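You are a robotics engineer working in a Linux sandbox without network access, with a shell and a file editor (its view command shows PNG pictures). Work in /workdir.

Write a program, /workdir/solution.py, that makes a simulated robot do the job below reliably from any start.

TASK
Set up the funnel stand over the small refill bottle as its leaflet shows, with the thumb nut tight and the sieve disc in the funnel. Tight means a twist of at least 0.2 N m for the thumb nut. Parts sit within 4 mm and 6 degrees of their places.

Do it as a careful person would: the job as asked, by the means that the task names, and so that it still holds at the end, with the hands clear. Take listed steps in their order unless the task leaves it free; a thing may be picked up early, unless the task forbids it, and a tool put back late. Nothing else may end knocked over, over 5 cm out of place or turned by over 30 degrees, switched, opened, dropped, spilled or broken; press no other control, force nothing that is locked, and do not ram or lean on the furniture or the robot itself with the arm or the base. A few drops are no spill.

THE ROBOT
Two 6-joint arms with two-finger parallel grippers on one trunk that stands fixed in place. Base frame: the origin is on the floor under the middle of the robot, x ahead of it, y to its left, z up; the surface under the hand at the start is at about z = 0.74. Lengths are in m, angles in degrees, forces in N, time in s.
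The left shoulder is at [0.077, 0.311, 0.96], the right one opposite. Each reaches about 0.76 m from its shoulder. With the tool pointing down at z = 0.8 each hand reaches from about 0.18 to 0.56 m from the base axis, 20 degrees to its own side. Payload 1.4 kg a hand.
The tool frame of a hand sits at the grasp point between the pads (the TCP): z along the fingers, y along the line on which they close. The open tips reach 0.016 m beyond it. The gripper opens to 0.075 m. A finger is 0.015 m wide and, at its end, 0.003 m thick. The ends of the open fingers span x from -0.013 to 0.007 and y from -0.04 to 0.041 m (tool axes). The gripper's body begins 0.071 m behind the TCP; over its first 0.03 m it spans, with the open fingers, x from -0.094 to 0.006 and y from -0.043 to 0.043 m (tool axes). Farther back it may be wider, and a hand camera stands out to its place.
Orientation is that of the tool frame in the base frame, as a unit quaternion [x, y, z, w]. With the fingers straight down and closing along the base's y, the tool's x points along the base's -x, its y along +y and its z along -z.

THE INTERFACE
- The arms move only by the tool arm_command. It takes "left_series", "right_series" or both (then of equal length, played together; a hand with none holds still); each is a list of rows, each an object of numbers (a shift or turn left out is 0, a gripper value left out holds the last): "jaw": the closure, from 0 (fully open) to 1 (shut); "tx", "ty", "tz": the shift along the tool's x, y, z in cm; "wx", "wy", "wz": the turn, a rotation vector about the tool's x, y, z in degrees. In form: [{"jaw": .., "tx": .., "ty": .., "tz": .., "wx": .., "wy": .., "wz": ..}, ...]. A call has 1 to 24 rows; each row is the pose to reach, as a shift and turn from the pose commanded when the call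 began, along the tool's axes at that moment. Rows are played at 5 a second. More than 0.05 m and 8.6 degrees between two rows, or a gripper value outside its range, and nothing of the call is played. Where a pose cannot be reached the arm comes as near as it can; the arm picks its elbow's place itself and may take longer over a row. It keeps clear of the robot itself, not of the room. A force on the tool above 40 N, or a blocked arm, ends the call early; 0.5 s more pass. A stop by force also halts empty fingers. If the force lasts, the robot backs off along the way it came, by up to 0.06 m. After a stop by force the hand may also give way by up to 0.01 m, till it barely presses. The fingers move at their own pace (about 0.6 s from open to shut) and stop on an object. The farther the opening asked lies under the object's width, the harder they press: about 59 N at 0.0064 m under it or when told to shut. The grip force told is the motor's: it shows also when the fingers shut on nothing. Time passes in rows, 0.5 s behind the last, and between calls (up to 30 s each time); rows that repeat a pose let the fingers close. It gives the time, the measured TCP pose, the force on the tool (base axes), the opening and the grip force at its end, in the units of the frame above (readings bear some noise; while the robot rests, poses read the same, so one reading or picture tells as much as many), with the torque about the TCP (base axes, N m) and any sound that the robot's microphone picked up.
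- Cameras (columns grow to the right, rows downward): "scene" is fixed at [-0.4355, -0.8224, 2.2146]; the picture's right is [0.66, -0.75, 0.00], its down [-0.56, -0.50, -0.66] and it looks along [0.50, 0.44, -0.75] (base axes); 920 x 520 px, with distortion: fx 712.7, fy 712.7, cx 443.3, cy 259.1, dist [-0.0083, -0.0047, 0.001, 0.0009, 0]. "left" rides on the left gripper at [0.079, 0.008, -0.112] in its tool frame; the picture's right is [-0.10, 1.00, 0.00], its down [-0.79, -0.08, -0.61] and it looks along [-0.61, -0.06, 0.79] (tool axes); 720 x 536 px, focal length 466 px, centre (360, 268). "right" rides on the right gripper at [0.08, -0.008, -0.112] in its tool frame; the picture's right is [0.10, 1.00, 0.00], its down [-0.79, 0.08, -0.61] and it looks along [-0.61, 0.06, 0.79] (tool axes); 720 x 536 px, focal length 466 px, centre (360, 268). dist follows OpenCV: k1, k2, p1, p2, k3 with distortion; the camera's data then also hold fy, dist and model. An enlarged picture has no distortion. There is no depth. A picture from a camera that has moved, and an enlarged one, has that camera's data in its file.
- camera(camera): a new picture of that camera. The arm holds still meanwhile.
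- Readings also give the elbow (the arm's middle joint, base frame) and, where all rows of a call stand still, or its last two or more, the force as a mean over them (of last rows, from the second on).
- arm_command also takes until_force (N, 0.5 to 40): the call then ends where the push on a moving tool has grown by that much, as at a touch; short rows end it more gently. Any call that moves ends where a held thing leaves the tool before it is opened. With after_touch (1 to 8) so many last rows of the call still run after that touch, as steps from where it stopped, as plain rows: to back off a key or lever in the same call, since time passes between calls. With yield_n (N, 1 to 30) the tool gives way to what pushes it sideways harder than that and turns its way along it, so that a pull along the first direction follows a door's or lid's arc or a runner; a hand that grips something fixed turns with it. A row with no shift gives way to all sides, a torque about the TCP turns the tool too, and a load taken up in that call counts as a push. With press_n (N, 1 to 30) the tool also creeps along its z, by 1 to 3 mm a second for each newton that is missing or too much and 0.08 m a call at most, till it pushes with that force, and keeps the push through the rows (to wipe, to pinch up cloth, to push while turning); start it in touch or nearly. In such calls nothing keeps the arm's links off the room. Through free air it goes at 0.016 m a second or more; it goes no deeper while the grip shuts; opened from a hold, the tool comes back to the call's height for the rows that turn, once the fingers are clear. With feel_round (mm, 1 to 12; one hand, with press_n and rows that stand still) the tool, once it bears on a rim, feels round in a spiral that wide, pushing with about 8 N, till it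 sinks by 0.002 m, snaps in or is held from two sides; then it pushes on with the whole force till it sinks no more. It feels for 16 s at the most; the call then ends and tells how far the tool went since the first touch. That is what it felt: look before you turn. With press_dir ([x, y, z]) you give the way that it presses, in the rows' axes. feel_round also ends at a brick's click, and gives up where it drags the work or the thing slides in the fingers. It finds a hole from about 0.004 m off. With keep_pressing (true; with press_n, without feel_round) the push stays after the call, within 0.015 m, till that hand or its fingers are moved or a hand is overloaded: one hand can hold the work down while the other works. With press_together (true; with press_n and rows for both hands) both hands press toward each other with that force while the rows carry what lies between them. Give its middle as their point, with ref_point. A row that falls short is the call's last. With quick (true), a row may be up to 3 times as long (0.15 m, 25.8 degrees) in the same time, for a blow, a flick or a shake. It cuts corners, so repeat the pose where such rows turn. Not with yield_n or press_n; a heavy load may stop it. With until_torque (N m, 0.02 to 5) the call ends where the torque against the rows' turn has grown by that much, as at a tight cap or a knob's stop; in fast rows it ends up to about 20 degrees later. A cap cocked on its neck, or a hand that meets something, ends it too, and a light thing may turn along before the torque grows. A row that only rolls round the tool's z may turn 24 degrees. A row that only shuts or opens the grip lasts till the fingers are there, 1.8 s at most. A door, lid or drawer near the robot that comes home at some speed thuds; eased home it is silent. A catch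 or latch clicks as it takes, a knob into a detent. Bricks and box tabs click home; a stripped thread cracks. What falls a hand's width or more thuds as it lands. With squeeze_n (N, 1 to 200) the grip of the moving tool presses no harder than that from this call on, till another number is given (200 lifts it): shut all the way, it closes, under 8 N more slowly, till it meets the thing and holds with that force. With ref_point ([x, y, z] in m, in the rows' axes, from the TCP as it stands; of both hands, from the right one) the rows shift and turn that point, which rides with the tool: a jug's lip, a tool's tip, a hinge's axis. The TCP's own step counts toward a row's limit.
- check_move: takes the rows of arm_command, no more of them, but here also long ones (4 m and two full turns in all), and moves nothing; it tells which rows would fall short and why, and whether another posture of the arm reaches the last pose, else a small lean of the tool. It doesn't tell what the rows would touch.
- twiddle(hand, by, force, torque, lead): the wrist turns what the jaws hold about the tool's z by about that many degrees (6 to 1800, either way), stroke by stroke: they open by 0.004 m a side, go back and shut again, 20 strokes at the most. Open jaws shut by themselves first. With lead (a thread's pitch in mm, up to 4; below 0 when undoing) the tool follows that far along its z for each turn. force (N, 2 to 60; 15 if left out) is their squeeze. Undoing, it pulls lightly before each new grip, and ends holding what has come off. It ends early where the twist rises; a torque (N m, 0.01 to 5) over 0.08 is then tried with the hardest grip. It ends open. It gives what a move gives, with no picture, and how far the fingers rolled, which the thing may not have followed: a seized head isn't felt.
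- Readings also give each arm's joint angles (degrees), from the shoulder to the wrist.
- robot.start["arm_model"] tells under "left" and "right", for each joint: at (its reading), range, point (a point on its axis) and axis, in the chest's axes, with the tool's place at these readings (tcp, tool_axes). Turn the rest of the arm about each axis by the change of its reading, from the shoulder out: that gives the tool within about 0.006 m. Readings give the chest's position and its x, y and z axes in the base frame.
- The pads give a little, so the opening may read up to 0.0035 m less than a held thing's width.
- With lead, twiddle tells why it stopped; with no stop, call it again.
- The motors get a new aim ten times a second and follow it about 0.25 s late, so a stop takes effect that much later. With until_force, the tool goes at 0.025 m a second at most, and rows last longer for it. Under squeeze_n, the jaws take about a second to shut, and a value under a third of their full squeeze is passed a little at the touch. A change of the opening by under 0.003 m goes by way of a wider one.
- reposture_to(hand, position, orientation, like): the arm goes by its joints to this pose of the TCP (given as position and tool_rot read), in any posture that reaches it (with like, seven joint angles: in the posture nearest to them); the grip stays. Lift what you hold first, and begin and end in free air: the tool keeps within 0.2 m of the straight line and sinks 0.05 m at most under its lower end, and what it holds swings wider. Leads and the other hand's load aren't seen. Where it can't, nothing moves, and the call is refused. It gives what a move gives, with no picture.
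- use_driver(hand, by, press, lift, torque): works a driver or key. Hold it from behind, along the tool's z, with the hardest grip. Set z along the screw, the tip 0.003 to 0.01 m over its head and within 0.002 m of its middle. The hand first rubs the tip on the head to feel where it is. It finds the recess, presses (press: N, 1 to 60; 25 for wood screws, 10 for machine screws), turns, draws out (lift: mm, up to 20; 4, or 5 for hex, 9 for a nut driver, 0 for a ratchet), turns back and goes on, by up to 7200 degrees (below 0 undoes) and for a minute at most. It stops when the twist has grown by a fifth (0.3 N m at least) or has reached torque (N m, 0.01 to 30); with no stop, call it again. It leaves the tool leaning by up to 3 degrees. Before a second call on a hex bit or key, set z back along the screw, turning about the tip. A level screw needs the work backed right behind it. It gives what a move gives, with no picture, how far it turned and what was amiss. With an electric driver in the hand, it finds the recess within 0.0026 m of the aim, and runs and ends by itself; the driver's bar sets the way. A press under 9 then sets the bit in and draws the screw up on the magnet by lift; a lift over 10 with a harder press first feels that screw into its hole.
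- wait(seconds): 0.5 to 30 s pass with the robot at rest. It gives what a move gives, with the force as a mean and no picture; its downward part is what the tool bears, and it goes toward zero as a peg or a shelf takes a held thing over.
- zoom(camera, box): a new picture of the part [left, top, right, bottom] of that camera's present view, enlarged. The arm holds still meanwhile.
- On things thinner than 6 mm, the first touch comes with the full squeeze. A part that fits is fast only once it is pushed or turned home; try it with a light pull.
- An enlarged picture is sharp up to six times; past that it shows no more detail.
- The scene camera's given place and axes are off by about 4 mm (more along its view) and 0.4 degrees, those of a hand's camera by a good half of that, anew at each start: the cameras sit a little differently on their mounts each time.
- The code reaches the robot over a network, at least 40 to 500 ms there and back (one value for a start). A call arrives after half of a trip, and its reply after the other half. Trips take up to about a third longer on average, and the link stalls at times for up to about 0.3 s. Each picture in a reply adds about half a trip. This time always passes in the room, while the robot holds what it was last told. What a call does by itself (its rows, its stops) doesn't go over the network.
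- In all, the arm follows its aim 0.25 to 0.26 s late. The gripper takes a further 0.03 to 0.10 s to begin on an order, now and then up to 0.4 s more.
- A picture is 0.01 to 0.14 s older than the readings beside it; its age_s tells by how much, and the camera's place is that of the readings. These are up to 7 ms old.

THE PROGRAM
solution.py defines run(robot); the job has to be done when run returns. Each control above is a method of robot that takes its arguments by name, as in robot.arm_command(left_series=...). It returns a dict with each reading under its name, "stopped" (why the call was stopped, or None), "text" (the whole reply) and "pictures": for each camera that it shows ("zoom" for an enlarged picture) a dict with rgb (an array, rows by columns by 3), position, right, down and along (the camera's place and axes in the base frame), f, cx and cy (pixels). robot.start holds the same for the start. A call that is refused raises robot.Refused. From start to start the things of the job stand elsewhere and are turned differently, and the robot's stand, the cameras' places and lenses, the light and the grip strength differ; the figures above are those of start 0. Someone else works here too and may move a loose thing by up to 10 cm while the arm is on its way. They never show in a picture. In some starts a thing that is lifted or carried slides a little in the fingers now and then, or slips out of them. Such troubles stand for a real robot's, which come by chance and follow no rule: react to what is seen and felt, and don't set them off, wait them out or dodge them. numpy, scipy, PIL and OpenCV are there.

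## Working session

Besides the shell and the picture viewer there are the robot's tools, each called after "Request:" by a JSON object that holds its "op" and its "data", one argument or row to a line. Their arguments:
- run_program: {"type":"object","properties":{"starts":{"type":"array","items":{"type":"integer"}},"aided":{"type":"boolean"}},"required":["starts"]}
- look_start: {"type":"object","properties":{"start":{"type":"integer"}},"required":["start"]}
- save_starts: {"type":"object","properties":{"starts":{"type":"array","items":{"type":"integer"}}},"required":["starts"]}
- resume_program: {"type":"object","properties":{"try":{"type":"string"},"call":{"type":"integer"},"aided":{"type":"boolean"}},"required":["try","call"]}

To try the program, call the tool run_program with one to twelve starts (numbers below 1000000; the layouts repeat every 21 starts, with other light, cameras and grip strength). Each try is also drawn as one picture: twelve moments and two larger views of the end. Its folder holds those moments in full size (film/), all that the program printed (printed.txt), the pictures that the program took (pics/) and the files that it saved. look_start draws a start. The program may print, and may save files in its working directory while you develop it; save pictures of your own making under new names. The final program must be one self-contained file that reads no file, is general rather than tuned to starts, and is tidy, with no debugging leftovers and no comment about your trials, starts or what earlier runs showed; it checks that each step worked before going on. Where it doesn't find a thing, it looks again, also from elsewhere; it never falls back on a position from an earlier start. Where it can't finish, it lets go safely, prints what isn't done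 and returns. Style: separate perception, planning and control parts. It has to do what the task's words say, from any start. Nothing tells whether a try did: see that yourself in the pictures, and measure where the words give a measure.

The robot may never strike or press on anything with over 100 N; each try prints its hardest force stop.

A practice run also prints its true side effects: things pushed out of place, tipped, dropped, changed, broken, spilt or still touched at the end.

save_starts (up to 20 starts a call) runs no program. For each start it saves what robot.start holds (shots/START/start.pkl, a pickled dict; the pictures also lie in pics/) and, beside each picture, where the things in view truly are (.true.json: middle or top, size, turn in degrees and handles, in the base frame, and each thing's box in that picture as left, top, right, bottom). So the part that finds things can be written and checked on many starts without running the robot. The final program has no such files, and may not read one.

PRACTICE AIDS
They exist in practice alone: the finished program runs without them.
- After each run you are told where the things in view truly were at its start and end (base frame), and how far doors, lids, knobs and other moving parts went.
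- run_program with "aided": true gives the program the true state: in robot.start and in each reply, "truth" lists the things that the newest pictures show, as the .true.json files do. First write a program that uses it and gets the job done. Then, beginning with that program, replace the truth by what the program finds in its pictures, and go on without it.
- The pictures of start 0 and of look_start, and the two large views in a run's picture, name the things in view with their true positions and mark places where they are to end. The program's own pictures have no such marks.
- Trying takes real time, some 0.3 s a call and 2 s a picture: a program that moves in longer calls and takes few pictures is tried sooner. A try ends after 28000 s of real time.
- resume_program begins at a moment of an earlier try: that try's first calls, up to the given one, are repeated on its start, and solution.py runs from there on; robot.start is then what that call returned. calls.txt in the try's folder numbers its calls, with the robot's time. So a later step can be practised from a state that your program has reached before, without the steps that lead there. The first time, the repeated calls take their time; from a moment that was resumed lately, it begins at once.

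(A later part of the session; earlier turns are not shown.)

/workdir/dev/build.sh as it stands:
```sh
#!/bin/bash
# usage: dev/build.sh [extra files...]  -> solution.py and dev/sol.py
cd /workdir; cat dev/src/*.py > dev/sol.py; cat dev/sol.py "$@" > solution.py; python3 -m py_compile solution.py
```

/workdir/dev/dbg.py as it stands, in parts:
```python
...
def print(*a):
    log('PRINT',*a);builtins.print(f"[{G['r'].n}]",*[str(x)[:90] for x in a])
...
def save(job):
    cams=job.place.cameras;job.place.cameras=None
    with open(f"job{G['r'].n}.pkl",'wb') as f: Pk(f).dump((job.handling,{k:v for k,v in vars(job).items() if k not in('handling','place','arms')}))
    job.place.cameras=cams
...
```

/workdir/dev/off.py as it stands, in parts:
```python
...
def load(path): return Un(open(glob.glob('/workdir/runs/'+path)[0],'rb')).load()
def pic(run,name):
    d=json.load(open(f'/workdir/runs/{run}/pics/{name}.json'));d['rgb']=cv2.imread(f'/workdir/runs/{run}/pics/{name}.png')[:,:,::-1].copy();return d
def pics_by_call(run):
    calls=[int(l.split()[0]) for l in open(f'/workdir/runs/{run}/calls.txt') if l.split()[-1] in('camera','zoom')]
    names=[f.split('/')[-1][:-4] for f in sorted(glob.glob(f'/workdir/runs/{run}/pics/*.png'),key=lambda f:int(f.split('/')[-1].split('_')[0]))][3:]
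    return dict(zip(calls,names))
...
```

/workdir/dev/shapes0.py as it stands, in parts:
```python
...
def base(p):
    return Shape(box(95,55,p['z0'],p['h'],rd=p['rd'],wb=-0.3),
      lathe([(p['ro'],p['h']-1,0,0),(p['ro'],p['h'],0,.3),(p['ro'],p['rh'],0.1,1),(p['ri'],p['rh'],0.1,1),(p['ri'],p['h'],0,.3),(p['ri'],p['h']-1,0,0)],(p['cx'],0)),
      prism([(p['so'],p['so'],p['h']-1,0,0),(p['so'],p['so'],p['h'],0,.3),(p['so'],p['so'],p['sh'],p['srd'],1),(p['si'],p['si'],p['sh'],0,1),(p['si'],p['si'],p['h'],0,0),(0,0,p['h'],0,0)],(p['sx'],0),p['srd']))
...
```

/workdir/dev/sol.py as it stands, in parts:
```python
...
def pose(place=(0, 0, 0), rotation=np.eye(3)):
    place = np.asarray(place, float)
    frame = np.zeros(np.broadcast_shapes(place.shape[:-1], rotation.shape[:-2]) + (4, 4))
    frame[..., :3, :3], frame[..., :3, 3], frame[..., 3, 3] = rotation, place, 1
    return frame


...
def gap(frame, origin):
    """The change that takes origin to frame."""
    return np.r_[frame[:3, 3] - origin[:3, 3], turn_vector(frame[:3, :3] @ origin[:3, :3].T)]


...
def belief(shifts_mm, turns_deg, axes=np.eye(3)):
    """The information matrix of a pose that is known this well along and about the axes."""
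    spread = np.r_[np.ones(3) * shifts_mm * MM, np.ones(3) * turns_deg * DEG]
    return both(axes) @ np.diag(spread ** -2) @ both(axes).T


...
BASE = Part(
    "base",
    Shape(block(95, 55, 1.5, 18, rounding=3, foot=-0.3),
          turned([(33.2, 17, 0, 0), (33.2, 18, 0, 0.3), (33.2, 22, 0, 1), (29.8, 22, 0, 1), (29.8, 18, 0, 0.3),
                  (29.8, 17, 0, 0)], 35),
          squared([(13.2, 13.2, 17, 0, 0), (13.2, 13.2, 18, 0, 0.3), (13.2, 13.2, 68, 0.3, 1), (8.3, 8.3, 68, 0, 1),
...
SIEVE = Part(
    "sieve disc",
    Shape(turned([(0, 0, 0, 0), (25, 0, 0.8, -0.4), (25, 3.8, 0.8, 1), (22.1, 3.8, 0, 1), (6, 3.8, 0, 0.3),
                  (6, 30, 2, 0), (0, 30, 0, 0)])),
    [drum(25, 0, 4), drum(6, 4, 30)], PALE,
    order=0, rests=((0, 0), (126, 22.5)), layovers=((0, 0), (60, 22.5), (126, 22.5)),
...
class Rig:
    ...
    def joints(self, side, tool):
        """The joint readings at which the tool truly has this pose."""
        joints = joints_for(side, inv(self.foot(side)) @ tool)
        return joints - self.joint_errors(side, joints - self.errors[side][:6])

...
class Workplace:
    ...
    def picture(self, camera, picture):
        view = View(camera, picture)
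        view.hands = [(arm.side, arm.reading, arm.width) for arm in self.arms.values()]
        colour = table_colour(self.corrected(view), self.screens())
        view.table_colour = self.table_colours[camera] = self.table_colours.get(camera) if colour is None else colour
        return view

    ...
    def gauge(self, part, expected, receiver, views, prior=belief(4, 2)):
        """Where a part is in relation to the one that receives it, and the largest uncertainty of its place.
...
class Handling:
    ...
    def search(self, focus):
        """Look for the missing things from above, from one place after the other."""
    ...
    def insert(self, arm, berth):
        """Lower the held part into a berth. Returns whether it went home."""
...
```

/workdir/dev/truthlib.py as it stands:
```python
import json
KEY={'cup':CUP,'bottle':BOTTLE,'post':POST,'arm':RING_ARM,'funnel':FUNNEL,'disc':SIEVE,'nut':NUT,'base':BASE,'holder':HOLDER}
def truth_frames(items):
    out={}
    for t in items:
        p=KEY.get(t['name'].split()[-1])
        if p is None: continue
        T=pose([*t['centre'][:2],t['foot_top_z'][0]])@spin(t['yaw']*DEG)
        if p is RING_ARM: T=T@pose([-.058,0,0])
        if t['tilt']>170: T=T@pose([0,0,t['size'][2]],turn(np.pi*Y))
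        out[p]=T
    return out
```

```bash
cd /workdir && cat dev/src/32_finding.py dev/src/35_rig.py
```

```text
# ======================================================================================
# Perception: finding things on the table by colour and form
# ======================================================================================

def table_grid(step, far=0.74):
    x, y = np.meshgrid(np.arange(0.17, far, step), np.arange(-0.68, 0.5, step))
    return np.dstack([x, y, np.full(x.shape, TABLE)])


WORK_AREA = table_grid(0.04).reshape(-1, 3)
ON_TABLE = belief([10, 10, 3], [1, 1, 8])
ANYHOW = belief(12, 10)
# How much higher a part may lie that has fallen on or against another thing, and how it may be tipped.
PERCHES = (0, 0.02)
TIPPINGS = np.vstack([0 * X, turn(np.outer(np.arange(6) * 60 * DEG, Z)) @ X * 22 * DEG])


def table_colour(view, screens):
    """The logarithm of the table's colour; None if the view shows too little of it."""
    points = table_grid(0.012, 0.64).reshape(-1, 3)
    points = points[view.shows(points, screens)]
    if len(points) < 60:
        return None
    colours = np.log(sample(view.soft, view.pixels(points)[None])[0])
    return np.median(colours[colours.sum(1) >= np.median(colours.sum(1))], 0)


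def colour_map(view, colour, points, screens):
    """Which points of a grid show a colour. The table is the reference, so the light does not matter."""
    if view.table_colour is None:
        return np.zeros(points.shape[:2], np.float32)
    red, green, blue = np.moveaxis(np.log(sample(view.soft, view.pixels(points))) - view.table_colour, -1, 0)
    mask = cv2.inRange(np.dstack([red - green, blue - green, (red + green + blue) / 3]), *zip(*colour)) > 0
    mask[mask] = view.shows(points[mask], screens)
    return mask.astype(np.float32)


def shadow(shape, frame, eye, centre, step, half):
    """The part of a level grid around centre that a shape covers, as seen from eye."""
    rays = shape.facing(carry(inv(frame), eye))[0] @ frame[:3, :3].T
    corners = (eye - centre + rays * (centre[2] - eye[2]) / rays[..., 2:])[..., :2] / step + half
    image = np.zeros((2 * half + 1, 2 * half + 1), np.uint8)
    for quad in (corners * 16).astype(np.int32):
        cv2.fillConvexPoly(image, quad, 1, shift=4)
    return image.astype(np.float32)


def suspects(part, view, screens, level):
    """Resting poses at a level over the table where a view has the part's colour in its form, with their likeness."""
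    patch = part.patch or part.shape
    step = patch.radius / 16
    rise = carry(part.lying(part.rests[0], np.pi)[0], patch.middle)[2] - TABLE
    grid = table_grid(step, 0.9 if part is LEAFLET else 0.76) + (rise + level) * Z
    mask = colour_map(view, part.colour, grid, screens)
    blobs = cv2.GaussianBlur(mask, (0, 0), 7) - cv2.GaussianBlur(mask, (0, 0), 14)
    peaks = np.argwhere((blobs == cv2.dilate(blobs, np.ones((21, 21)))) & (blobs > 0.04))
    mask, found = np.pad(mask, 38), []
    for row, column in sorted(peaks, key=lambda peak: -blobs[tuple(peak)])[:5]:
        window, centre = mask[row:row + 77, column:column + 77], grid[row, column]
        for rest in part.rests:
            frames = shifted(part.lying(rest, 10 * DEG), centre - (TABLE + rise) * Z)
            matches = np.array([cv2.matchTemplate(window, shadow(patch, frame, view.eye, centre, step, 24),
                                                  cv2.TM_CCOEFF_NORMED) for frame in frames])
            for _ in range(min(2, len(frames))):
                i, y, x = np.unravel_index(matches.argmax(), matches.shape)
                found.append((matches[i, y, x], shifted(frames[i], np.array([x - 14, y - 14, 0]) * step)))
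                matches[np.arange(i - 6, i + 7) % len(frames)] = -1
    return [(likeness, frame) for likeness, frame in found if likeness > 0.4]


def has_colour(part, frame, view, screens):
    """Whether a view shows the part's colour where the part would be."""
    patch, eye = part.patch or part.shape, carry(inv(frame), view.eye)
    faces, normals = patch.facing(eye)
    if not len(faces):
        return True
    points, areas = carry(frame, eye + faces.mean(1)), -dot(normals, unit(faces.mean(1)))
    areas = areas * view.shows(points, screens)
    maps = [colour_map(view, colour, points[None], screens)[0] for colour in (part.colour, part.shade) if colour]
    return np.max(maps, 0) @ areas >= 0.25 * areas.sum()


def rim_contrast(frame, view):
    """How much the rim stands out from what lies within it, at the end of the cup that faces a camera."""
    height = 18 if carry(inv(frame), view.eye)[2] > CUP.shape.middle[2] else 0
    circles = turned([(27, height, 0, 0), (23, height, 0, 0)])[0]
    rim, within = np.log(sample(view.soft, view.pixels(carry(frame, circles))))
    return np.percentile(contrast(rim - within), 75)


def rightly_ended(part, found, view, screens):
    """A fit, or the one with the part end for end if the view speaks for that."""
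    middle = carry(found.frame, part.shape.middle)
    ended = fit(part.shape, pivoted(found.frame, middle, np.pi * found.frame[:3, 0]), view, ON_TABLE, screens, 0.005)
    if part is CUP:
        rise = unit(view.eye - middle) @ found.frame[:3, 2]
        rim = rim_contrast(max(found, ended, key=lambda either: either.score).frame, view)
        wrong = (rise > 0.1 and rim < 0.11) or (rise < -0.1 and rim > 0.16)
    else:
        wrong = ended.evidence > 1.1 * abs(found.evidence) and ended.score > found.score - 0.03
    return ended if wrong else found


def usualness(part, frame):
    """1 for a pose that is tilted as the part's first way of resting is, and less for others."""
    return 1 if abs(angle_between(frame[:3, 2], Z) - abs(part.rests[0][0]) * DEG) < 20 * DEG else 0.85


def nearest_rest(part, frame):
    """The pose on the table that is most like this one."""
    tilt = angle_between(frame[:3, 2], Z)
    rest, height = min(part.rests, key=lambda rest: abs(abs(rest[0]) * DEG - tilt))
    righting = turn(unit(np.cross(Z, frame[:3, 2])) * (abs(rest) * DEG - tilt))
    return pose([*frame[:2, 3], TABLE + height * MM], righting @ frame[:3, :3])


def is_free(part, frame, others):
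    """Whether none of the other things is there."""
    middle = carry(frame, part.shape.middle)
    return all(Obstacle(thing.bulk, place).distance(middle) > 0 for thing, place in others.items())


def likely_poses(part, views, others, prior, levels=(0,), tippings=TIPPINGS[:1]):
    """The few distinct poses, starting from suspects at these levels, at which the part fits one of the views best."""
    screens = [(thing.shape, frame) for thing, frame in others.items()]
    ranked = [(likeness * usualness(part, frame), frame, view) for view in views for level in levels
              for likeness, frame in suspects(part, view, screens, level) if is_free(part, frame, others)]
    fits, frames = [], []
    for _, frame, view in sorted(ranked, key=lambda suspect: -suspect[0])[:24 // len(levels)]:
        middle = carry(frame, part.shape.middle)
        for tipping in tippings @ along(view.eye, middle)[:3, :3].T:
            fits.append(fit(part.shape, pivoted(frame, middle, tipping), view, prior, screens, 0.008))
    for found in sorted(fits, key=lambda found: -found.evidence):
        if found.score > 0.5 and not any(part.near(found.frame, frame, 12, 10) for frame in frames):
            frames.append(found.frame)
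    return frames[:3]


def weigh(part, frame, views, screens, prior):
    """How much the views speak for a part being about at a pose, and the pose that they then agree on."""
    fits = {view: fit(part.shape, frame, view, prior, screens, 0.015, (0.005,)) for view in views
            if Outline(part.shape, frame, view, screens, 20).share > 0.25}
    for view, found in fits.items():
        found.score *= 1 if has_colour(part, found.frame, view, screens) else 0.5
    evidence, length, share = np.reshape([(f.evidence, f.length, f.share) for f in fits.values()], (-1, 3)).sum(0)
    if evidence <= 0.11 * length or share <= 0.4:
        return 0, None
    sightings = [(found.frame, loosened(trust(part, view, found), astray(view, frame)))
                 for view, found in fits.items() if found.score > 0.55]
    return evidence * usualness(part, frame), fused(part, frame, prior / 4, sightings)[0]


def locate(part, views, others, guesses=(), prior=ON_TABLE, fallen=False):
    """Where a part is, going by all these views; None if they do not show it.

    It may be on the table or at one of the guesses, and if it has fallen, also on or against other things.
    """
    screens = [(thing.shape, frame) for thing, frame in others.items()]
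    frames = [*likely_poses(part, views, others, prior), *guesses]
    verdicts = [weigh(part, frame, views, screens, prior) for frame in frames]
    if fallen:
        for frame in likely_poses(part, views, others, ANYHOW, PERCHES, TIPPINGS):
            evidence, frame = weigh(part, frame, views, screens, 4 * ANYHOW)
            verdicts.append((0.9 * evidence, frame))
    return max(verdicts, key=lambda verdict: verdict[0], default=(0, None))[1]


# ======================================================================================
# Perception: where the hands and cameras truly are
# ======================================================================================

def read_tool(reply, side):
    return pose(reply[side + "_position"], Rotation.from_quat(reply[side + "_tool_rot"]).as_matrix())


class Rig:
    """The errors of the readings, estimated from views of the stand's base from many sides.

    Each camera has 24 numbers: joint zeros, joint give under weight, the pose of the arm's foot
    and that of the camera on its mount. The scene camera uses only the last six.
    """

    def __init__(self, start):
        views = {name: View(name, picture) for name, picture in start["pictures"].items()}
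        self.mounts = {side: inv(read_tool(start, side)) @ views[side].told for side in SIDES}
        self.errors = {name: np.zeros(24) for name in views}
        spread = np.r_[np.array([0.7, 0.7, 0.7, 3.5, 3.5, 4.0, 0.01, 0.05, 0.12, 0.6, 1.0, 2.0]) * DEG,
                       np.array([10, 10, 6]) * MM, np.array([0.4, 0.7, 0.3]) * DEG, [2.5 * MM] * 3, [0.25 * DEG] * 3]
        self.priors = {name: np.diag(spread ** -2) for name in views}
        self.priors["scene"][18:, 18:] = belief([4, 4, 8], 0.4)
        self.guesses = {name: np.zeros(24) for name in views}
        self.base, self.sightings = None, []
        for side in SIDES:
            self.use_fingers(side, views[side], read_tool(start, side), start[side + "_grip_width"])

    def forget_base(self):
        self.base, self.sightings = None, []
        self.errors = {name: guess.copy() for name, guess in self.guesses.items()}

    def foot(self, side):
        return nudged(pose(shoulder(side)), self.errors[side][12:18]) @ pose(-shoulder(side))

    def joint_errors(self, side, joints):
        return self.errors[side][:6] + self.errors[side][6:12] * weight_torques(*chain(side, joints))

    def true_tool(self, side, reading):
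        joints = joints_for(side, reading)
        bent = chain(side, joints + self.joint_errors(side, joints))[2]
        return self.foot(side) @ bent @ inv(chain(side, joints)[2]) @ reading

    def joints(self, side, tool):
        """The joint readings at which the tool truly has this pose."""
        joints = joints_for(side, inv(self.foot(side)) @ tool)
        return joints - self.joint_errors(side, joints - self.errors[side][:6])

    def links(self, side, joints):
        """The true joint points, axes and tool pose at these readings."""
        points, axes, tool = chain(side, joints + self.joint_errors(side, joints))
        foot = self.foot(side)
        return carry(foot, points), axes @ foot[:3, :3].T, foot @ tool

    def lens(self, side):
        """The hand camera's pose in the tool's frame."""
        return self.mounts[side] @ nudged(pose(), self.errors[side][18:])

    def true_camera(self, name, told):
        if name == "scene":
            return told @ nudged(pose(), self.errors[name][18:])
        return self.true_tool(name, told @ inv(self.mounts[name])) @ self.lens(name)

    def slopes(self, name, told, point):
        """How a point that a camera sees moves with each of that camera's errors."""
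        camera = self.true_camera(name, told)
        slopes = np.zeros((6, 24))
        slopes[:3, 18:21] = camera[:3, :3]
        hinges = [(slice(21, 24), camera[:3, 3], camera[:3, :3].T)]
        if name != "scene":
            points, axes, tool = self.links(name, joints_for(name, told @ inv(self.mounts[name])))
            hinges += [(slice(0, 6), points, axes), (slice(15, 18), shoulder(name), np.eye(3))]
            slopes[:3, 12:15] = np.eye(3)
        for columns, centres, directions in hinges:
            slopes[:, columns] = np.c_[np.cross(directions, point - centres), directions].T
        if name != "scene":
            slopes[:, 6:12] = slopes[:, :6] * weight_torques(points, axes, tool)
        return slopes

    def use_fingers(self, side, view, tool, width):
        """Fix a camera's place on its hand from the fingers in its picture."""
        fingers = fit(finger_edges(width), tool, view, belief(3, 0.3), search=0.006)
        lens = inv(fingers.frame) @ view.frame
        slopes = np.eye(6)
        slopes[:3, 3:] = np.cross(np.eye(3), -lens[:3, 3]).T
        slopes = both(fingers.frame[:3, :3]) @ slopes @ both(lens[:3, :3])
        seen = slopes.T @ loosened(fingers.information, belief(0.2, 0.1)) @ slopes
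        self.priors[side][18:, 18:] += seen
        change = gap(inv(self.mounts[side]) @ lens, pose())
        self.errors[side][18:] = self.guesses[side][18:] = np.linalg.solve(self.priors[side][18:, 18:], seen @ change)

    def use_base(self, view, found):
        """Add a fit of the base, and adjust the errors and the base's pose to all of them."""
        information = loosened(trust(BASE, view, found), belief(0.6, 0.15))
        axes = both(view.frame[:3, :3])
        self.sightings.append((view.camera, view.told, inv(view.frame) @ found.frame, axes.T @ information @ axes))
        if self.base is None:
            self.base = nearest_rest(BASE, found.frame)
        for robust in (False, True, True, True):
            self.adjust(robust)

    def adjust(self, robust):
        """One round of least squares; if robust, sightings that disagree count less."""
        columns = {name: np.arange(24) + 24 * i for i, name in enumerate(self.errors)}
        matrix, pull, on_table = np.eye(75), np.zeros(75), np.eye(6)[:, [0, 1, 5]]
        for name, prior in self.priors.items():
            matrix[np.ix_(columns[name], columns[name])] += prior
            pull[columns[name]] = prior @ (self.guesses[name] - self.errors[name])
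        for name, told, relative, information in self.sightings:
            camera = self.true_camera(name, told)
            miss = gap(self.base, camera @ relative)
            weight = both(camera[:3, :3]) @ information @ both(camera[:3, :3]).T
            weight = weight / (1 + robust * miss @ weight @ miss / 20)
            slopes = np.c_[self.slopes(name, told, (camera @ relative)[:3, 3]), -on_table]
            used = np.r_[columns[name], 72:75]
            matrix[np.ix_(used, used)] += slopes.T @ weight @ slopes
            pull[used] += slopes.T @ weight @ miss
        step = np.linalg.solve(matrix, pull)
        self.errors = {name: errors + step[columns[name]] for name, errors in self.errors.items()}
        self.base = nudged(self.base, on_table @ step[72:])
```

```bash
cd /workdir && dev/build.sh && awk 'length>120' solution.py | wc -l && grep -c "development only" solution.py; rm -rf tmp/src_049; cp -r dev/src tmp/src_049; cp solution.py tmp/solution_049.py; diff tmp/solution_048.py solution.py
```

```text
0
0
1264,1266c1264,1267
<         frame = arm.tool @ inv(start) @ self.loose[HOLDER]
<         found = fit(HOLDER.shape, frame, view, belief(4, 2), [(arm.load.part.shape, arm.held)], 0.01)
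<         return found.score > 0.62 and found.evidence > 15
---
>         screens = [(arm.load.part.shape, arm.held)]
>         stayed, came = (fit(HOLDER.shape, move @ self.loose[HOLDER], view, belief(4, 2), screens, 0.01)
>                         for move in (pose(), arm.tool @ inv(start)))
>         return came.score > max(0.62, stayed.score + 0.15) and came.evidence > 15
```

Request:
{"op": "run_program", "data": {
  "starts": [247,248,249,251,252,253,255,256,257,261,262,271]
}}

```text
start 247: the program ran to its end; ended at 1199 s after 586 calls; force stops 0; side effects: none; picture: runs/049_start247/film.png
truly, at the start (base frame, m): drip cup middle [0.517, -0.199, 0.749], turned 113.0 degrees; small refill bottle middle [0.526, -0.052, 0.802], turned 111.0 degrees; square post middle [0.49, 0.365, 0.849], turned -119.0 degrees; ring arm middle [0.364, 0.289, 0.746], turned 110.0 degrees; small orange funnel middle [0.368, 0.218, 0.779], turned -51.0 degrees; sieve disc middle [0.393, -0.116, 0.755], turned 172.0 degrees; thumb nut middle [0.364, 0.127, 0.747], turned -66.0 degrees; funnel stand base middle [0.52, 0.1, 0.774], turned -90.0 degrees; funnel holder middle [0.514, 0.409, 0.78], turned -119.0 degrees
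truly, at the end (base frame, m): drip cup middle [0.521, 0.065, 0.767], turned -159.0 degrees; small refill bottle middle [0.521, 0.065, 0.823], turned 172.0 degrees; square post middle [0.52, 0.159, 0.853], turned 180.0 degrees; ring arm middle [0.521, 0.101, 0.926], turned -90.0 degrees; small orange funnel middle [0.522, 0.064, 0.909], turned -34.0 degrees; sieve disc middle [0.523, 0.064, 0.949], turned -144.0 degrees; thumb nut middle [0.52, 0.159, 0.94], turned -3.0 degrees; funnel holder middle [0.514, 0.409, 0.78], turned -119.0 degrees
Setback: the thumb nut is no longer in the fingers.
The funnel stand is set up.

start 248: the program ran to its end; ended at 1047 s after 542 calls; force stops 0; side effects: none; picture: runs/049_start248/film.png
truly, at the start (base frame, m): drip cup middle [0.568, -0.39, 0.749], turned 96.0 degrees; small refill bottle middle [0.48, -0.235, 0.802], turned -115.0 degrees; square post middle [0.536, 0.114, 0.849], turned -114.0 degrees; ring arm middle [0.393, 0.234, 0.746], turned -111.0 degrees; small orange funnel middle [0.39, 0.265, 0.779], turned 145.0 degrees; sieve disc middle [0.297, -0.334, 0.755], turned 57.0 degrees; thumb nut middle [0.374, -0.054, 0.747], turned -124.0 degrees; funnel stand base middle [0.47, -0.05, 0.774], turned -90.0 degrees; funnel holder middle [0.556, 0.16, 0.78], turned -114.0 degrees
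truly, at the end (base frame, m): drip cup middle [0.471, -0.085, 0.767], turned 171.0 degrees; small refill bottle middle [0.471, -0.084, 0.823], turned -70.0 degrees; square post middle [0.47, 0.009, 0.853], turned -90.0 degrees; ring arm middle [0.471, -0.049, 0.926], turned -89.0 degrees; small orange funnel middle [0.472, -0.085, 0.909], turned 8.0 degrees; sieve disc middle [0.471, -0.084, 0.949], turned 162.0 degrees; thumb nut middle [0.47, 0.009, 0.94], turned -96.0 degrees
The funnel stand is set up.

start 249: the program ran to its end; ended at 1080 s after 555 calls; force stops 0; side effects: none; picture: runs/049_start249/film.png
truly, at the start (base frame, m): drip cup middle [0.306, -0.076, 0.749], turned -132.0 degrees; small refill bottle middle [0.269, -0.25, 0.802], turned -116.0 degrees; square post middle [0.532, 0.162, 0.849], turned -81.0 degrees; ring arm middle [0.287, 0.068, 0.746], turned 132.0 degrees; small orange funnel middle [0.309, 0.204, 0.779], turned 0.0 degrees; sieve disc middle [0.455, -0.369, 0.755], turned 41.0 degrees; thumb nut middle [0.584, 0.087, 0.747], turned -103.0 degrees; funnel stand base middle [0.47, -0.05, 0.774], turned -90.0 degrees; funnel holder middle [0.524, 0.211, 0.78], turned -81.0 degrees
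truly, at the end (base frame, m): drip cup middle [0.469, -0.084, 0.767], turned -42.0 degrees; small refill bottle middle [0.469, -0.084, 0.823], turned -41.0 degrees; square post middle [0.47, 0.009, 0.853], turned -90.0 degrees; ring arm middle [0.47, -0.049, 0.926], turned -90.0 degrees; small orange funnel middle [0.471, -0.086, 0.909], turned -60.0 degrees; sieve disc middle [0.471, -0.086, 0.949], turned 160.0 degrees; thumb nut middle [0.47, 0.009, 0.94], turned -172.0 degrees; funnel holder middle [0.523, 0.211, 0.78], turned -82.0 degrees
The funnel stand is set up.

start 251: the program ran to its end; ended at 1031 s after 516 calls; force stops 0; side effects: none; picture: runs/049_start251/film.png
truly, at the start (base frame, m): drip cup middle [0.414, -0.21, 0.749], turned -23.0 degrees; small refill bottle middle [0.547, -0.246, 0.802], turned 73.0 degrees; square post middle [0.564, 0.147, 0.849], turned -82.0 degrees; ring arm middle [0.387, 0.224, 0.746], turned 54.0 degrees; small orange funnel middle [0.571, 0.326, 0.779], turned -146.0 degrees; sieve disc middle [0.236, -0.217, 0.755], turned -174.0 degrees; thumb nut middle [0.363, 0.017, 0.747], turned 9.0 degrees; funnel stand base middle [0.47, -0.05, 0.774], turned -90.0 degrees; funnel holder middle [0.556, 0.197, 0.78], turned -82.0 degrees; funnel stand leaflet middle [0.73, -0.084, 0.873], turned -89.0 degrees
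truly, at the end (base frame, m): drip cup middle [0.47, -0.084, 0.767], turned 36.0 degrees; small refill bottle middle [0.469, -0.083, 0.823], turned 102.0 degrees; square post middle [0.47, 0.009, 0.853], turned -90.0 degrees; ring arm middle [0.47, -0.049, 0.926], turned -90.0 degrees; small orange funnel middle [0.471, -0.085, 0.909], turned 122.0 degrees; sieve disc middle [0.471, -0.085, 0.949], turned 110.0 degrees; thumb nut middle [0.47, 0.009, 0.94], turned -90.0 degrees
The funnel stand is set up.

start 252: the program ran to its end; ended at 1231 s after 546 calls; force stops 0; side effects: none; picture: runs/049_start252/film.png
truly, at the start (base frame, m): drip cup middle [0.567, -0.464, 0.749], turned -38.0 degrees; small refill bottle middle [0.524, -0.285, 0.802], turned 33.0 degrees; square post middle [0.573, 0.097, 0.849], turned -66.0 degrees; ring arm middle [0.319, 0.047, 0.746], turned -179.0 degrees; small orange funnel middle [0.433, 0.21, 0.779], turned -97.0 degrees; sieve disc middle [0.292, -0.236, 0.755], turned -166.0 degrees; thumb nut middle [0.37, 0.231, 0.747], turned -61.0 degrees; funnel stand base middle [0.52, -0.1, 0.774], turned -90.0 degrees; funnel holder middle [0.553, 0.142, 0.78], turned -66.0 degrees
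truly, at the end (base frame, m): drip cup middle [0.52, -0.135, 0.767], turned 37.0 degrees; small refill bottle middle [0.52, -0.135, 0.823], turned 63.0 degrees; square post middle [0.52, -0.041, 0.853], turned -90.0 degrees; ring arm middle [0.52, -0.099, 0.926], turned -90.0 degrees; small orange funnel middle [0.52, -0.135, 0.909], turned 173.0 degrees; sieve disc middle [0.519, -0.135, 0.949], turned 120.0 degrees; thumb nut middle [0.52, -0.041, 0.94], turned -135.0 degrees
The funnel stand is set up.

start 253: the program ran to its end; ended at 1143 s after 536 calls; force stops 0; side effects: none; picture: runs/049_start253/film.png
truly, at the start (base frame, m): drip cup middle [0.292, 0.0, 0.749], turned 112.0 degrees; small refill bottle middle [0.27, -0.125, 0.802], turned 117.0 degrees; square post middle [0.512, 0.251, 0.849], turned -83.0 degrees; ring arm middle [0.294, 0.173, 0.746], turned -111.0 degrees; small orange funnel middle [0.364, 0.249, 0.779], turned 73.0 degrees; sieve disc middle [0.406, -0.206, 0.755], turned -53.0 degrees; thumb nut middle [0.597, 0.166, 0.747], turned -99.0 degrees; funnel stand base middle [0.47, 0.0, 0.774], turned -90.0 degrees; funnel holder middle [0.506, 0.3, 0.78], turned -83.0 degrees
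truly, at the end (base frame, m): drip cup middle [0.47, -0.034, 0.767], turned -173.0 degrees; small refill bottle middle [0.47, -0.034, 0.823], turned 42.0 degrees; square post middle [0.47, 0.059, 0.853], turned -90.0 degrees; ring arm middle [0.471, 0.001, 0.926], turned -90.0 degrees; small orange funnel middle [0.471, -0.036, 0.909], turned 46.0 degrees; sieve disc middle [0.471, -0.037, 0.949], turned 22.0 degrees; thumb nut middle [0.47, 0.059, 0.94], turned -154.0 degrees; funnel holder middle [0.505, 0.3, 0.78], turned -83.0 degrees
Setback: the ring arm is no longer in the fingers.
Setback: the right arm did not get through (stopped in row 1 (right hand): the held thing left the tool; the commanded pose is now the measured one).
The funnel stand is set up.

start 255: the program ran to its end; ended at 1165 s after 556 calls; force stops 0; side effects: none; picture: runs/049_start255/film.png
truly, at the start (base frame, m): drip cup middle [0.403, -0.156, 0.749], turned 159.0 degrees; small refill bottle middle [0.427, -0.366, 0.802], turned 73.0 degrees; square post middle [0.628, 0.014, 0.849], turned -93.0 degrees; ring arm middle [0.496, 0.077, 0.746], turned 79.0 degrees; small orange funnel middle [0.518, 0.21, 0.779], turned -115.0 degrees; sieve disc middle [0.508, -0.342, 0.755], turned 70.0 degrees; thumb nut middle [0.591, -0.379, 0.747], turned -56.0 degrees
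truly, at the end (base frame, m): drip cup middle [0.569, -0.234, 0.767], turned 86.0 degrees; small refill bottle middle [0.569, -0.234, 0.823], turned 148.0 degrees; square post middle [0.57, -0.141, 0.853], turned -90.0 degrees; ring arm middle [0.57, -0.199, 0.926], turned -91.0 degrees; small orange funnel middle [0.568, -0.236, 0.909], turned 134.0 degrees; sieve disc middle [0.568, -0.235, 0.949], turned 9.0 degrees; thumb nut middle [0.57, -0.141, 0.94], turned -39.0 degrees
The funnel stand is set up.

start 256: the program ran to its end; ended at 1111 s after 501 calls; force stops 0; side effects: none; picture: runs/049_start256/film.png
truly, at the start (base frame, m): drip cup middle [0.311, -0.179, 0.749], turned 148.0 degrees; small refill bottle middle [0.205, -0.448, 0.802], turned 176.0 degrees; square post middle [0.655, 0.021, 0.849], turned -155.0 degrees; ring arm middle [0.403, 0.004, 0.746], turned -144.0 degrees; small orange funnel middle [0.465, 0.054, 0.779], turned -84.0 degrees; sieve disc middle [0.424, -0.298, 0.755], turned -3.0 degrees; thumb nut middle [0.616, -0.18, 0.747], turned 38.0 degrees; funnel stand base middle [0.509, -0.156, 0.774], turned -135.0 degrees; funnel holder middle [0.7, 0.042, 0.78], turned -155.0 degrees
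truly, at the end (base frame, m): drip cup middle [0.485, -0.18, 0.767], turned 85.0 degrees; small refill bottle middle [0.485, -0.179, 0.823], turned -139.0 degrees; square post middle [0.551, -0.113, 0.853], turned -136.0 degrees; ring arm middle [0.51, -0.154, 0.926], turned -136.0 degrees; small orange funnel middle [0.483, -0.18, 0.91], turned -66.0 degrees; sieve disc middle [0.482, -0.179, 0.949], turned -63.0 degrees; thumb nut middle [0.551, -0.114, 0.94], turned -28.0 degrees
The funnel stand is set up.

start 257: the program ran to its end; ended at 1087 s after 572 calls; force stops 0; side effects: none; picture: runs/049_start257/film.png
truly, at the start (base frame, m): drip cup middle [0.413, -0.241, 0.749], turned -73.0 degrees; small refill bottle middle [0.327, -0.138, 0.802], turned -178.0 degrees; square post middle [0.593, 0.15, 0.849], turned -71.0 degrees; ring arm middle [0.35, 0.149, 0.746], turned -104.0 degrees; small orange funnel middle [0.637, -0.127, 0.779], turned 148.0 degrees; sieve disc middle [0.523, -0.405, 0.755], turned 180.0 degrees; thumb nut middle [0.379, -0.008, 0.747], turned 145.0 degrees; funnel stand base middle [0.52, -0.1, 0.774], turned -90.0 degrees
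truly, at the end (base frame, m): drip cup middle [0.521, -0.135, 0.767], turned -20.0 degrees; small refill bottle middle [0.521, -0.135, 0.823], turned 118.0 degrees; square post middle [0.52, -0.041, 0.853], turned -90.0 degrees; ring arm middle [0.521, -0.099, 0.926], turned -90.0 degrees; small orange funnel middle [0.522, -0.135, 0.909], turned 149.0 degrees; sieve disc middle [0.523, -0.135, 0.949], turned -90.0 degrees; thumb nut middle [0.52, -0.041, 0.94], turned -171.0 degrees
Setback: the drip cup is not where it was.
Setback: the thumb nut is no longer in the fingers.
The funnel stand is set up.

start 261: the program ran to its end; ended at 973 s after 477 calls; force stops 0; side effects: none; picture: runs/049_start261/film.png
truly, at the start (base frame, m): drip cup middle [0.35, -0.338, 0.749], turned -128.0 degrees; small refill bottle middle [0.509, -0.589, 0.802], turned 44.0 degrees; square post middle [0.484, 0.104, 0.849], turned -110.0 degrees; ring arm middle [0.269, 0.025, 0.746], turned 43.0 degrees; small orange funnel middle [0.525, 0.038, 0.779], turned 87.0 degrees; sieve disc middle [0.508, -0.437, 0.755], turned 2.0 degrees; thumb nut middle [0.332, -0.086, 0.747], turned -23.0 degrees; funnel stand base middle [0.47, -0.15, 0.774], turned -90.0 degrees; funnel stand leaflet middle [0.695, -0.254, 0.873], turned -92.0 degrees; funnel holder middle [0.501, 0.151, 0.78], turned -110.0 degrees
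truly, at the end (base frame, m): drip cup middle [0.47, -0.184, 0.767], turned -52.0 degrees; small refill bottle middle [0.471, -0.184, 0.823], turned 143.0 degrees; square post middle [0.47, -0.091, 0.853], turned -90.0 degrees; ring arm middle [0.469, -0.149, 0.926], turned -91.0 degrees; small orange funnel middle [0.469, -0.186, 0.909], turned 43.0 degrees; sieve disc middle [0.469, -0.187, 0.949], turned -16.0 degrees; thumb nut middle [0.47, -0.091, 0.94], turned 0.0 degrees; funnel stand base middle [0.47, -0.15, 0.774], turned -90.0 degrees; funnel holder middle [0.5, 0.15, 0.78], turned -110.0 degrees
Setback: the sieve disc is no longer in the fingers.
The funnel stand is set up.

start 262: the program ran to its end; ended at 1072 s after 525 calls; force stops 0; side effects: none; picture: runs/049_start262/film.png
truly, at the start (base frame, m): drip cup middle [0.562, -0.18, 0.749], turned 90.0 degrees; small refill bottle middle [0.291, -0.162, 0.802], turned -168.0 degrees; square post middle [0.516, 0.271, 0.849], turned -93.0 degrees; ring arm middle [0.302, 0.23, 0.746], turned 163.0 degrees; small orange funnel middle [0.339, 0.28, 0.779], turned -110.0 degrees; sieve disc middle [0.378, -0.143, 0.755], turned -79.0 degrees; thumb nut middle [0.336, 0.107, 0.747], turned 6.0 degrees; funnel stand base middle [0.47, 0.05, 0.774], turned -90.0 degrees; funnel holder middle [0.519, 0.321, 0.78], turned -93.0 degrees
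truly, at the end (base frame, m): drip cup middle [0.47, 0.015, 0.767], turned 120.0 degrees; small refill bottle middle [0.471, 0.016, 0.823], turned -92.0 degrees; square post middle [0.47, 0.109, 0.853], turned -90.0 degrees; ring arm middle [0.471, 0.051, 0.926], turned -90.0 degrees; small orange funnel middle [0.471, 0.013, 0.909], turned -140.0 degrees; sieve disc middle [0.472, 0.012, 0.949], turned -51.0 degrees; thumb nut middle [0.47, 0.109, 0.94], turned -95.0 degrees; funnel holder middle [0.518, 0.321, 0.78], turned -94.0 degrees
The funnel stand is set up.

start 271: the program ran to its end; ended at 1080 s after 535 calls; force stops 0; side effects: none; picture: runs/049_start271/film.png
truly, at the start (base frame, m): drip cup middle [0.406, 0.113, 0.749], turned -76.0 degrees; small refill bottle middle [0.364, -0.181, 0.802], turned -175.0 degrees; square post middle [0.539, 0.119, 0.849], turned -107.0 degrees; ring arm middle [0.285, 0.169, 0.746], turned 127.0 degrees; small orange funnel middle [0.391, 0.249, 0.779], turned -50.0 degrees; sieve disc middle [0.527, -0.363, 0.755], turned 111.0 degrees; thumb nut middle [0.234, -0.074, 0.747], turned -88.0 degrees; funnel stand base middle [0.47, -0.05, 0.774], turned -90.0 degrees; funnel holder middle [0.553, 0.167, 0.78], turned -107.0 degrees
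truly, at the end (base frame, m): drip cup middle [0.471, -0.085, 0.767], turned -151.0 degrees; small refill bottle middle [0.47, -0.085, 0.823], turned -115.0 degrees; square post middle [0.47, 0.01, 0.853], turned -90.0 degrees; ring arm middle [0.47, -0.049, 0.926], turned -90.0 degrees; small orange funnel middle [0.47, -0.085, 0.91], turned -140.0 degrees; sieve disc middle [0.469, -0.084, 0.949], turned -160.0 degrees; thumb nut middle [0.47, 0.009, 0.94], turned -54.0 degrees
The funnel stand is set up.
```

View /workdir/runs/049_start262/film.png

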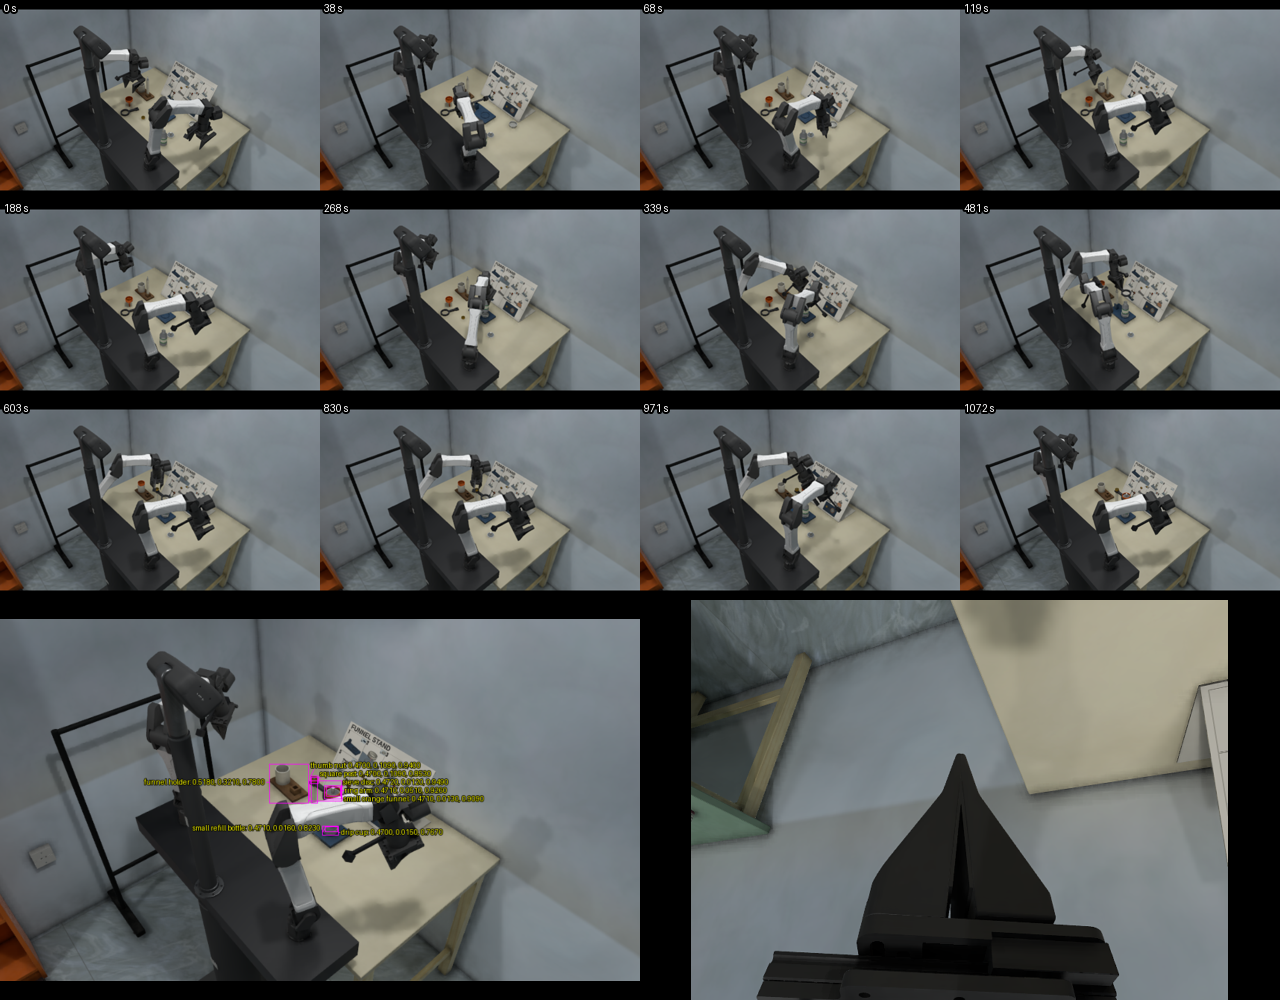

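```bash
cd /workdir && cat > tmp/skew2.py <<'EOF'
import re,glob,json,os,sys,numpy as np
np.set_printoptions(precision=2,suppress=True,linewidth=200)
R=[]
for d in sorted(glob.glob('runs/0[345]*_start*')):
    f=d+'/log.txt'
    if not os.path.exists(f): continue
    L=open(f).read().split('\n')
    ring=[l for l in L if ' ring [' in l]
    sv=[l for l in L if 'gauge sieve' in l];fn=[l for l in L if 'gauge funnel' in l]
    if not ring or not sv or 'T:' not in sv[-1]: continue
    st=int(d.split('start')[1])
    def T(l,i=0):
        m=re.findall(r'T(?:\(old\))?:\[([^\]]*)\] y(-?[\d.]+)',l)
        return np.array(eval(m[i][0])) if len(m)>i else None
    g=np.array(re.search(r'ring \[([^\]]*)\]',ring[-1]).group(1).split(),float)
    post=T(ring[-1],1)
    if post is None or st%21 in(4,13): continue
    b=np.array([round((post[0]-.02)/.05)*.05+.02,round((post[1]-.06)/.05)*.05]);home=b+[0,-.035]
    s=(T(sv[-1])[:2]-home)*1e3;f_=(T(fn[-1])[:2]-home)*1e3
    if abs(s).max()>6: continue
    gf=np.array(re.search(r'gauge funnel \[([^\]]*)\]',fn[-1]).group(1).split(),float)
    R.append(np.r_[g,f_,s,len(ring),(post[:2]-b-[0,.06])*1e3,(T(ring[-1])[:2]-b-[0,.002])*1e3,int(d[5:8])])
R=np.array(R);print(len(R))
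print('mean',R.mean(0));print('sd',R.std(0))
def reg(y,cols,name):
    A=np.c_[R[:,cols],np.ones(len(R))];c=np.linalg.lstsq(A,y,rcond=None)[0];print(name,cols,c,'sd %.2f -> %.2f'%(y.std(),(y-A@c).std()))
for nm,k in(('funnel x',6),('sieve x',8),('arm x',13)):
    reg(R[:,k],[5],nm);reg(R[:,k],[0,5],nm);reg(R[:,k],[0,4,5],nm);reg(R[:,k],[0,5,10],nm)
reg(R[:,8],[6],'sieve on funnel');reg(R[:,6],[13],'funnel on arm');reg(R[:,7],[1],'funnel y');reg(R[:,9],[7],'sieve y')
print(np.sort(np.hypot(R[:,8],R[:,9]))[-12:],np.sort(np.hypot(R[:,6],R[:,7]))[-6:])
EOF
python3 tmp/skew2.py
```

```text
92
mean [ 0.47 -0.12  1.02  0.34 -0.61 -0.64 -0.   -0.32  0.39 -0.15  1.88 -0.   -0.01 -0.64 -0.1  39.72]
sd [0.27 0.51 0.33 0.33 0.14 0.54 1.28 0.74 1.53 1.14 0.44 0.   0.1  0.67 0.3  5.12]
funnel x [5] [1.18 0.75] sd 1.28 -> 1.11
funnel x [0, 5] [-1.22  1.17  1.32] sd 1.28 -> 1.06
funnel x [0, 4, 5] [-1.09  2.19  1.15  2.58] sd 1.28 -> 1.02
funnel x [0, 5, 10] [-1.06  1.1   0.36  0.53] sd 1.28 -> 1.05
sieve x [5] [0.69 0.83] sd 1.53 -> 1.49
sieve x [0, 5] [-2.05  0.67  1.79] sd 1.53 -> 1.38
sieve x [0, 4, 5] [-2.03  0.39  0.67  2.01] sd 1.53 -> 1.38
sieve x [0, 5, 10] [-1.85  0.59  0.43  0.83] sd 1.53 -> 1.37
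arm x [5] [1.01 0.  ] sd 0.67 -> 0.39
arm x [0, 5] [-0.49  1.    0.23] sd 0.67 -> 0.37
arm x [0, 4, 5] [-0.45  0.74  1.    0.66] sd 0.67 -> 0.35
arm x [0, 5, 10] [-0.45  0.99  0.1   0.01] sd 0.67 -> 0.37
sieve on funnel [6] [0.8  0.39] sd 1.53 -> 1.14
funnel on arm [13] [1.12 0.72] sd 1.28 -> 1.04
funnel y [1] [ 0.24 -0.29] sd 0.74 -> 0.73
sieve y [7] [0.71 0.07] sd 1.14 -> 1.01
[3.   3.   3.   3.   3.   3.   3.16 3.16 3.16 3.16 3.61 4.12] [2.24 2.24 2.24 2.83 2.83 3.  ]
```

```bash
cd /workdir && cat > tmp/g1.py <<'EOF'
import sys;sys.path.insert(0,'/workdir/dev')
from off import *
import re,os
out=[]
for pat in sys.argv[2:]:
  for d in sorted(glob.glob('/workdir/runs/'+pat)):
    run=d.split('/')[-1];st=int(run.split('start')[1])
    if not os.path.exists(d+'/joints.pkl') or st%21 in(4,13): continue
    L=open(d+'/log.txt').read().split('\n');J={j[0]:j for j in pickle.load(open(d+'/joints.pkl','rb'))};m=pics_by_call(run)
    n=max(int(f.split('job')[-1][:-4]) for f in glob.glob(d+'/job*.pkl'))
    h,j=load(f'{run}/job{n}.pkl');w=h.place
    if len(w.mounted)<7: continue
    sv=[l for l in L if 'gauge sieve' in l][-1];t=np.array(eval(re.search(r'T(?:\(old\))?:\[([^\]]*)\]',sv).group(1)))
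    b=np.array([round((t[0]-.02)/.05)*.05+.02,round((t[1]+.035)/.05)*.05]);true=(t[:2]-b-[0,-.035])*1e3
    views=[]
    for c in m:
        if c>n and 'scene' not in m[c]:
            for s,a in h.arms.items():
                k=max(k for k in J if k<c and J[k][1]==s);a.reading=J[k][5]
            side=m[c].split('_')[1];h.arms[side].width=0.;views.append(w.picture(side,pic(run,m[c])))
    home=w.rig.base@pose([.035,0,.194]);res=[]
    for vs in [views]+[[v] for v in views]:
        f,sd=w.gauge(SIEVE,home,BASE,vs,belief(4,2));res.append(np.r_[gap(f,home)[:3]*1e3,sd*1e3])
    print(run,'true',true,'meas',*res,flush=True);out.append(np.r_[true,res[0]])
np.save(sys.argv[1],out)
EOF
(timeout 500 python3 tmp/g1.py tmp/g1a.npy '038_*' '039_*' '037_*' > tmp/g1a.txt 2>&1 &); timeout 500 python3 tmp/g1.py tmp/g1b.npy '045_*' '046_*' '047_*' > tmp/g1b.txt 2>&1; sleep 10; cut -c1-150 tmp/g1b.txt; tail -2 tmp/g1a.txt; python3 -c "
import numpy as np
R=np.vstack([np.load('tmp/g1%s.npy'%k).reshape(-1,6) for k in 'ab']);R=R[np.isfinite(R[:,5])];e=R[:,2:4]-R[:,:2];print(len(R),e.mean(0),e.std(0),R[:,:2].std(0),np.corrcoef(R[:,0],R[:,2])[0,1],np.corrcoef(R[:,1],R[:,3])[0,1])"
```

```text
045_start212 true [1. 1.] meas [0.6 0.1 2.2 1.6] [1.3 0.4 2.2 3.8] [ 0.9 -0.4  1.5  3.9]
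045_start213 true [-1.  1.] meas [0.8 2.1 1.9 3.9] [0.8 2.1 1.9 3.9]
045_start215 true [1. 1.] meas [0.1 0.1 2.3 1.6] [1.1 0.6 2.1 3.8] [ 0.7 -0.6  1.4  3.9]
045_start216 true [-0.  1.] meas [-0.5  0.2  2.4  1.6] [0.9 0.9 2.  3.8] [ 0.3 -0.8  1.2  3.9]
045_start217 true [-2.  0.] meas [-2.6 -0.3  1.9  1.5] [-1.2  0.8 -0.2  3.5] [-1.8 -1.9  1.1  3.9]
045_start218 true [-1. -1.] meas [-1.1 -1.1  1.6  1.5] [ 0.4 -0.1  0.2  3.5] [-1.4 -1.7  1.2  3.9]
045_start219 true [1. 1.] meas [0.  0.6 2.5 1.5] [0.9 0.9 2.2 3.8] [ 0.4 -0.6  0.5  3.6]
045_start220 true [ 2. -1.] meas [ 2.2 -1.2  2.2  1.5] [ 1.8 -1.2  1.5  3.4] [ 2.9 -0.6  2.   3.9]
045_start222 true [1. 0.] meas [ 0.4 -0.4  2.1  1.6] [1.2 0.  1.8 3.9] [ 0.7 -0.7  1.7  3.9]
045_start229 true [3. 0.] meas [ 2.3 -1.4  1.7  1.5] [ 2.4 -1.3  0.9  3.5] [ 1.7 -0.4  2.2  3.9]
045_start231 true [0. 0.] meas [-0.1 -0.6  2.4  1.6] [1.3 0.2 2.  3.8] [ 0.2 -1.2  1.6  3.9]
046_start221 true [-0. -1.] meas [-0.9 -0.4  2.   1.6] [0.8 0.3 1.3 3.8] [-0.8 -1.2  0.5  3.6]
046_start225 true [-3.  0.] meas [-2.6 -0.3  1.8  1.7] [-0.3  1.1  0.6  3.8] [-1.1 -1.9  0.5  3.9]
046_start226 true [ 0. -1.] meas [-0.6 -2.   1.8  1.7] [-0.6 -2.1  1.4  3.9] [ 1.2 -0.9  0.9  3.8]
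046_start227 true [-0. -1.] meas [ 0.2 -1.5  1.4  1.5] [ 1.1 -0.9  0.5  3.5] [-0.3 -1.2  1.5  3.9]
046_start228 true [1. 0.] meas [ 0.2 -0.7  1.9  1.5] [ 0.9 -0.2  0.5  3.5] [ 0.4 -1.   1.8  3.9]
046_start230 true [-0.  0.] meas [ 0.  -1.   2.1  1.5] [ 0.9 -0.3  0.5  3.5] [ 0.1 -1.2  2.   3.9]
046_start232 true [ 2. -1.] meas [ 1.4 -1.9  1.2  2. ] [ 2.  -1.5  0.6  3.5] [ 0.9 -1.7  1.3  3.4]
046_start236 true [0. 2.] meas [0.6 1.5 2.4 1.6] [0.8 1.6 2.3 3.8] [1.6 0.5 1.5 3.9]
046_start241 true [ 1. -2.] meas [ 0.8 -1.9  1.4  1.5] [ 0.8 -1.9  1.5  3.5] [ 1.5 -0.7  0.4  3.9]
046_start250 true [2. 1.] meas [1.8 0.2 2.  1.5] [2.1 0.4 1.4 3.4] [ 1.8 -0.   1.7  3.9]
047_start320 true [-1.  0.] meas [-1.   0.1  2.7  1.7] [0.6 1.1 1.8 3.9] [ 0.3 -1.1  1.6  3.9]
047_start321 true [1. 1.] meas [-0.1  0.6  2.5  1.6] [1.  1.1 2.5 3.9] [ 0.7 -0.4  1.3  3.9]
047_start322 true [-3.  2.] meas [-2.6  1.2  2.1  1.4] [-0.6  2.3  1.   3.8] [-1.2 -1.2  0.5  3.9]
047_start323 true [-0. -1.] meas [ 0.4 -1.5  1.6  1.5] [ 1.3 -0.8  0.4  3.5] [-0.1 -1.2  1.7  3.9]
047_start324 true [1. 1.] meas [ 0.5 -0.5  0.5  3.5] [ 0.  0.  0. inf] [ 0.5 -0.5  0.5  3.5]
047_start325 true [ 2. -2.] meas [ 2.  -2.4  2.3  1.5] [ 1.7 -2.3  2.   3.4] [ 3.  -1.2  1.4  3.9]
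047_start326 true [-1. -1.] meas [-1.9 -0.9  1.5  1.6] [-0.2  0.4 -0.   3.8] [-1.3 -1.9  1.   3.6]
047_start327 true [-2.  0.] meas [-2.5 -0.5  2.1  1.7] [0.2 1.1 1.1 3.9] [-1.1 -2.   0.5  3.9]
047_start329 true [-0.  1.] meas [-0.4  0.1  1.   2. ] [0.4 0.4 0.7 3.4] [-0.4 -0.5 -0.   3.6]
047_start330 true [-1.  1.] meas [-0.6 -0.1  1.9  1.7] [0.8 0.7 1.6 3.8] [-0.  -0.9  0.9  3.9]
047_start331 true [ 1. -1.] meas [ 1.5 -1.4  2.1  1.7] [ 0.5 -0.9  1.7  3.9] [ 2.4 -1.1  2.7  3.9]
047_start332 true [-3.  0.] meas [-2.4 -1.2  1.5  1.5] [-1.4 -0.3 -0.7  3.6] [-1.8 -2.   1.2  3.9]
037_start121 true [3. 0.] meas [ 3.2 -1.2  2.3  1.6] [ 1.6 -0.1  2.5  3.8] [ 3.2 -1.5  3.   4. ]
037_start123 true [-0. -2.] meas [-0.1 -2.3  2.   1.5] [ 1.2 -1.3  0.2  3.5] [-0.7 -1.8  2.2  3.9]
65 [-0.2467976  -0.57468802] [0.62076992 0.52984775] [1.59614921 0.99893434] 0.9213473995227335 0.8553278806168837
```

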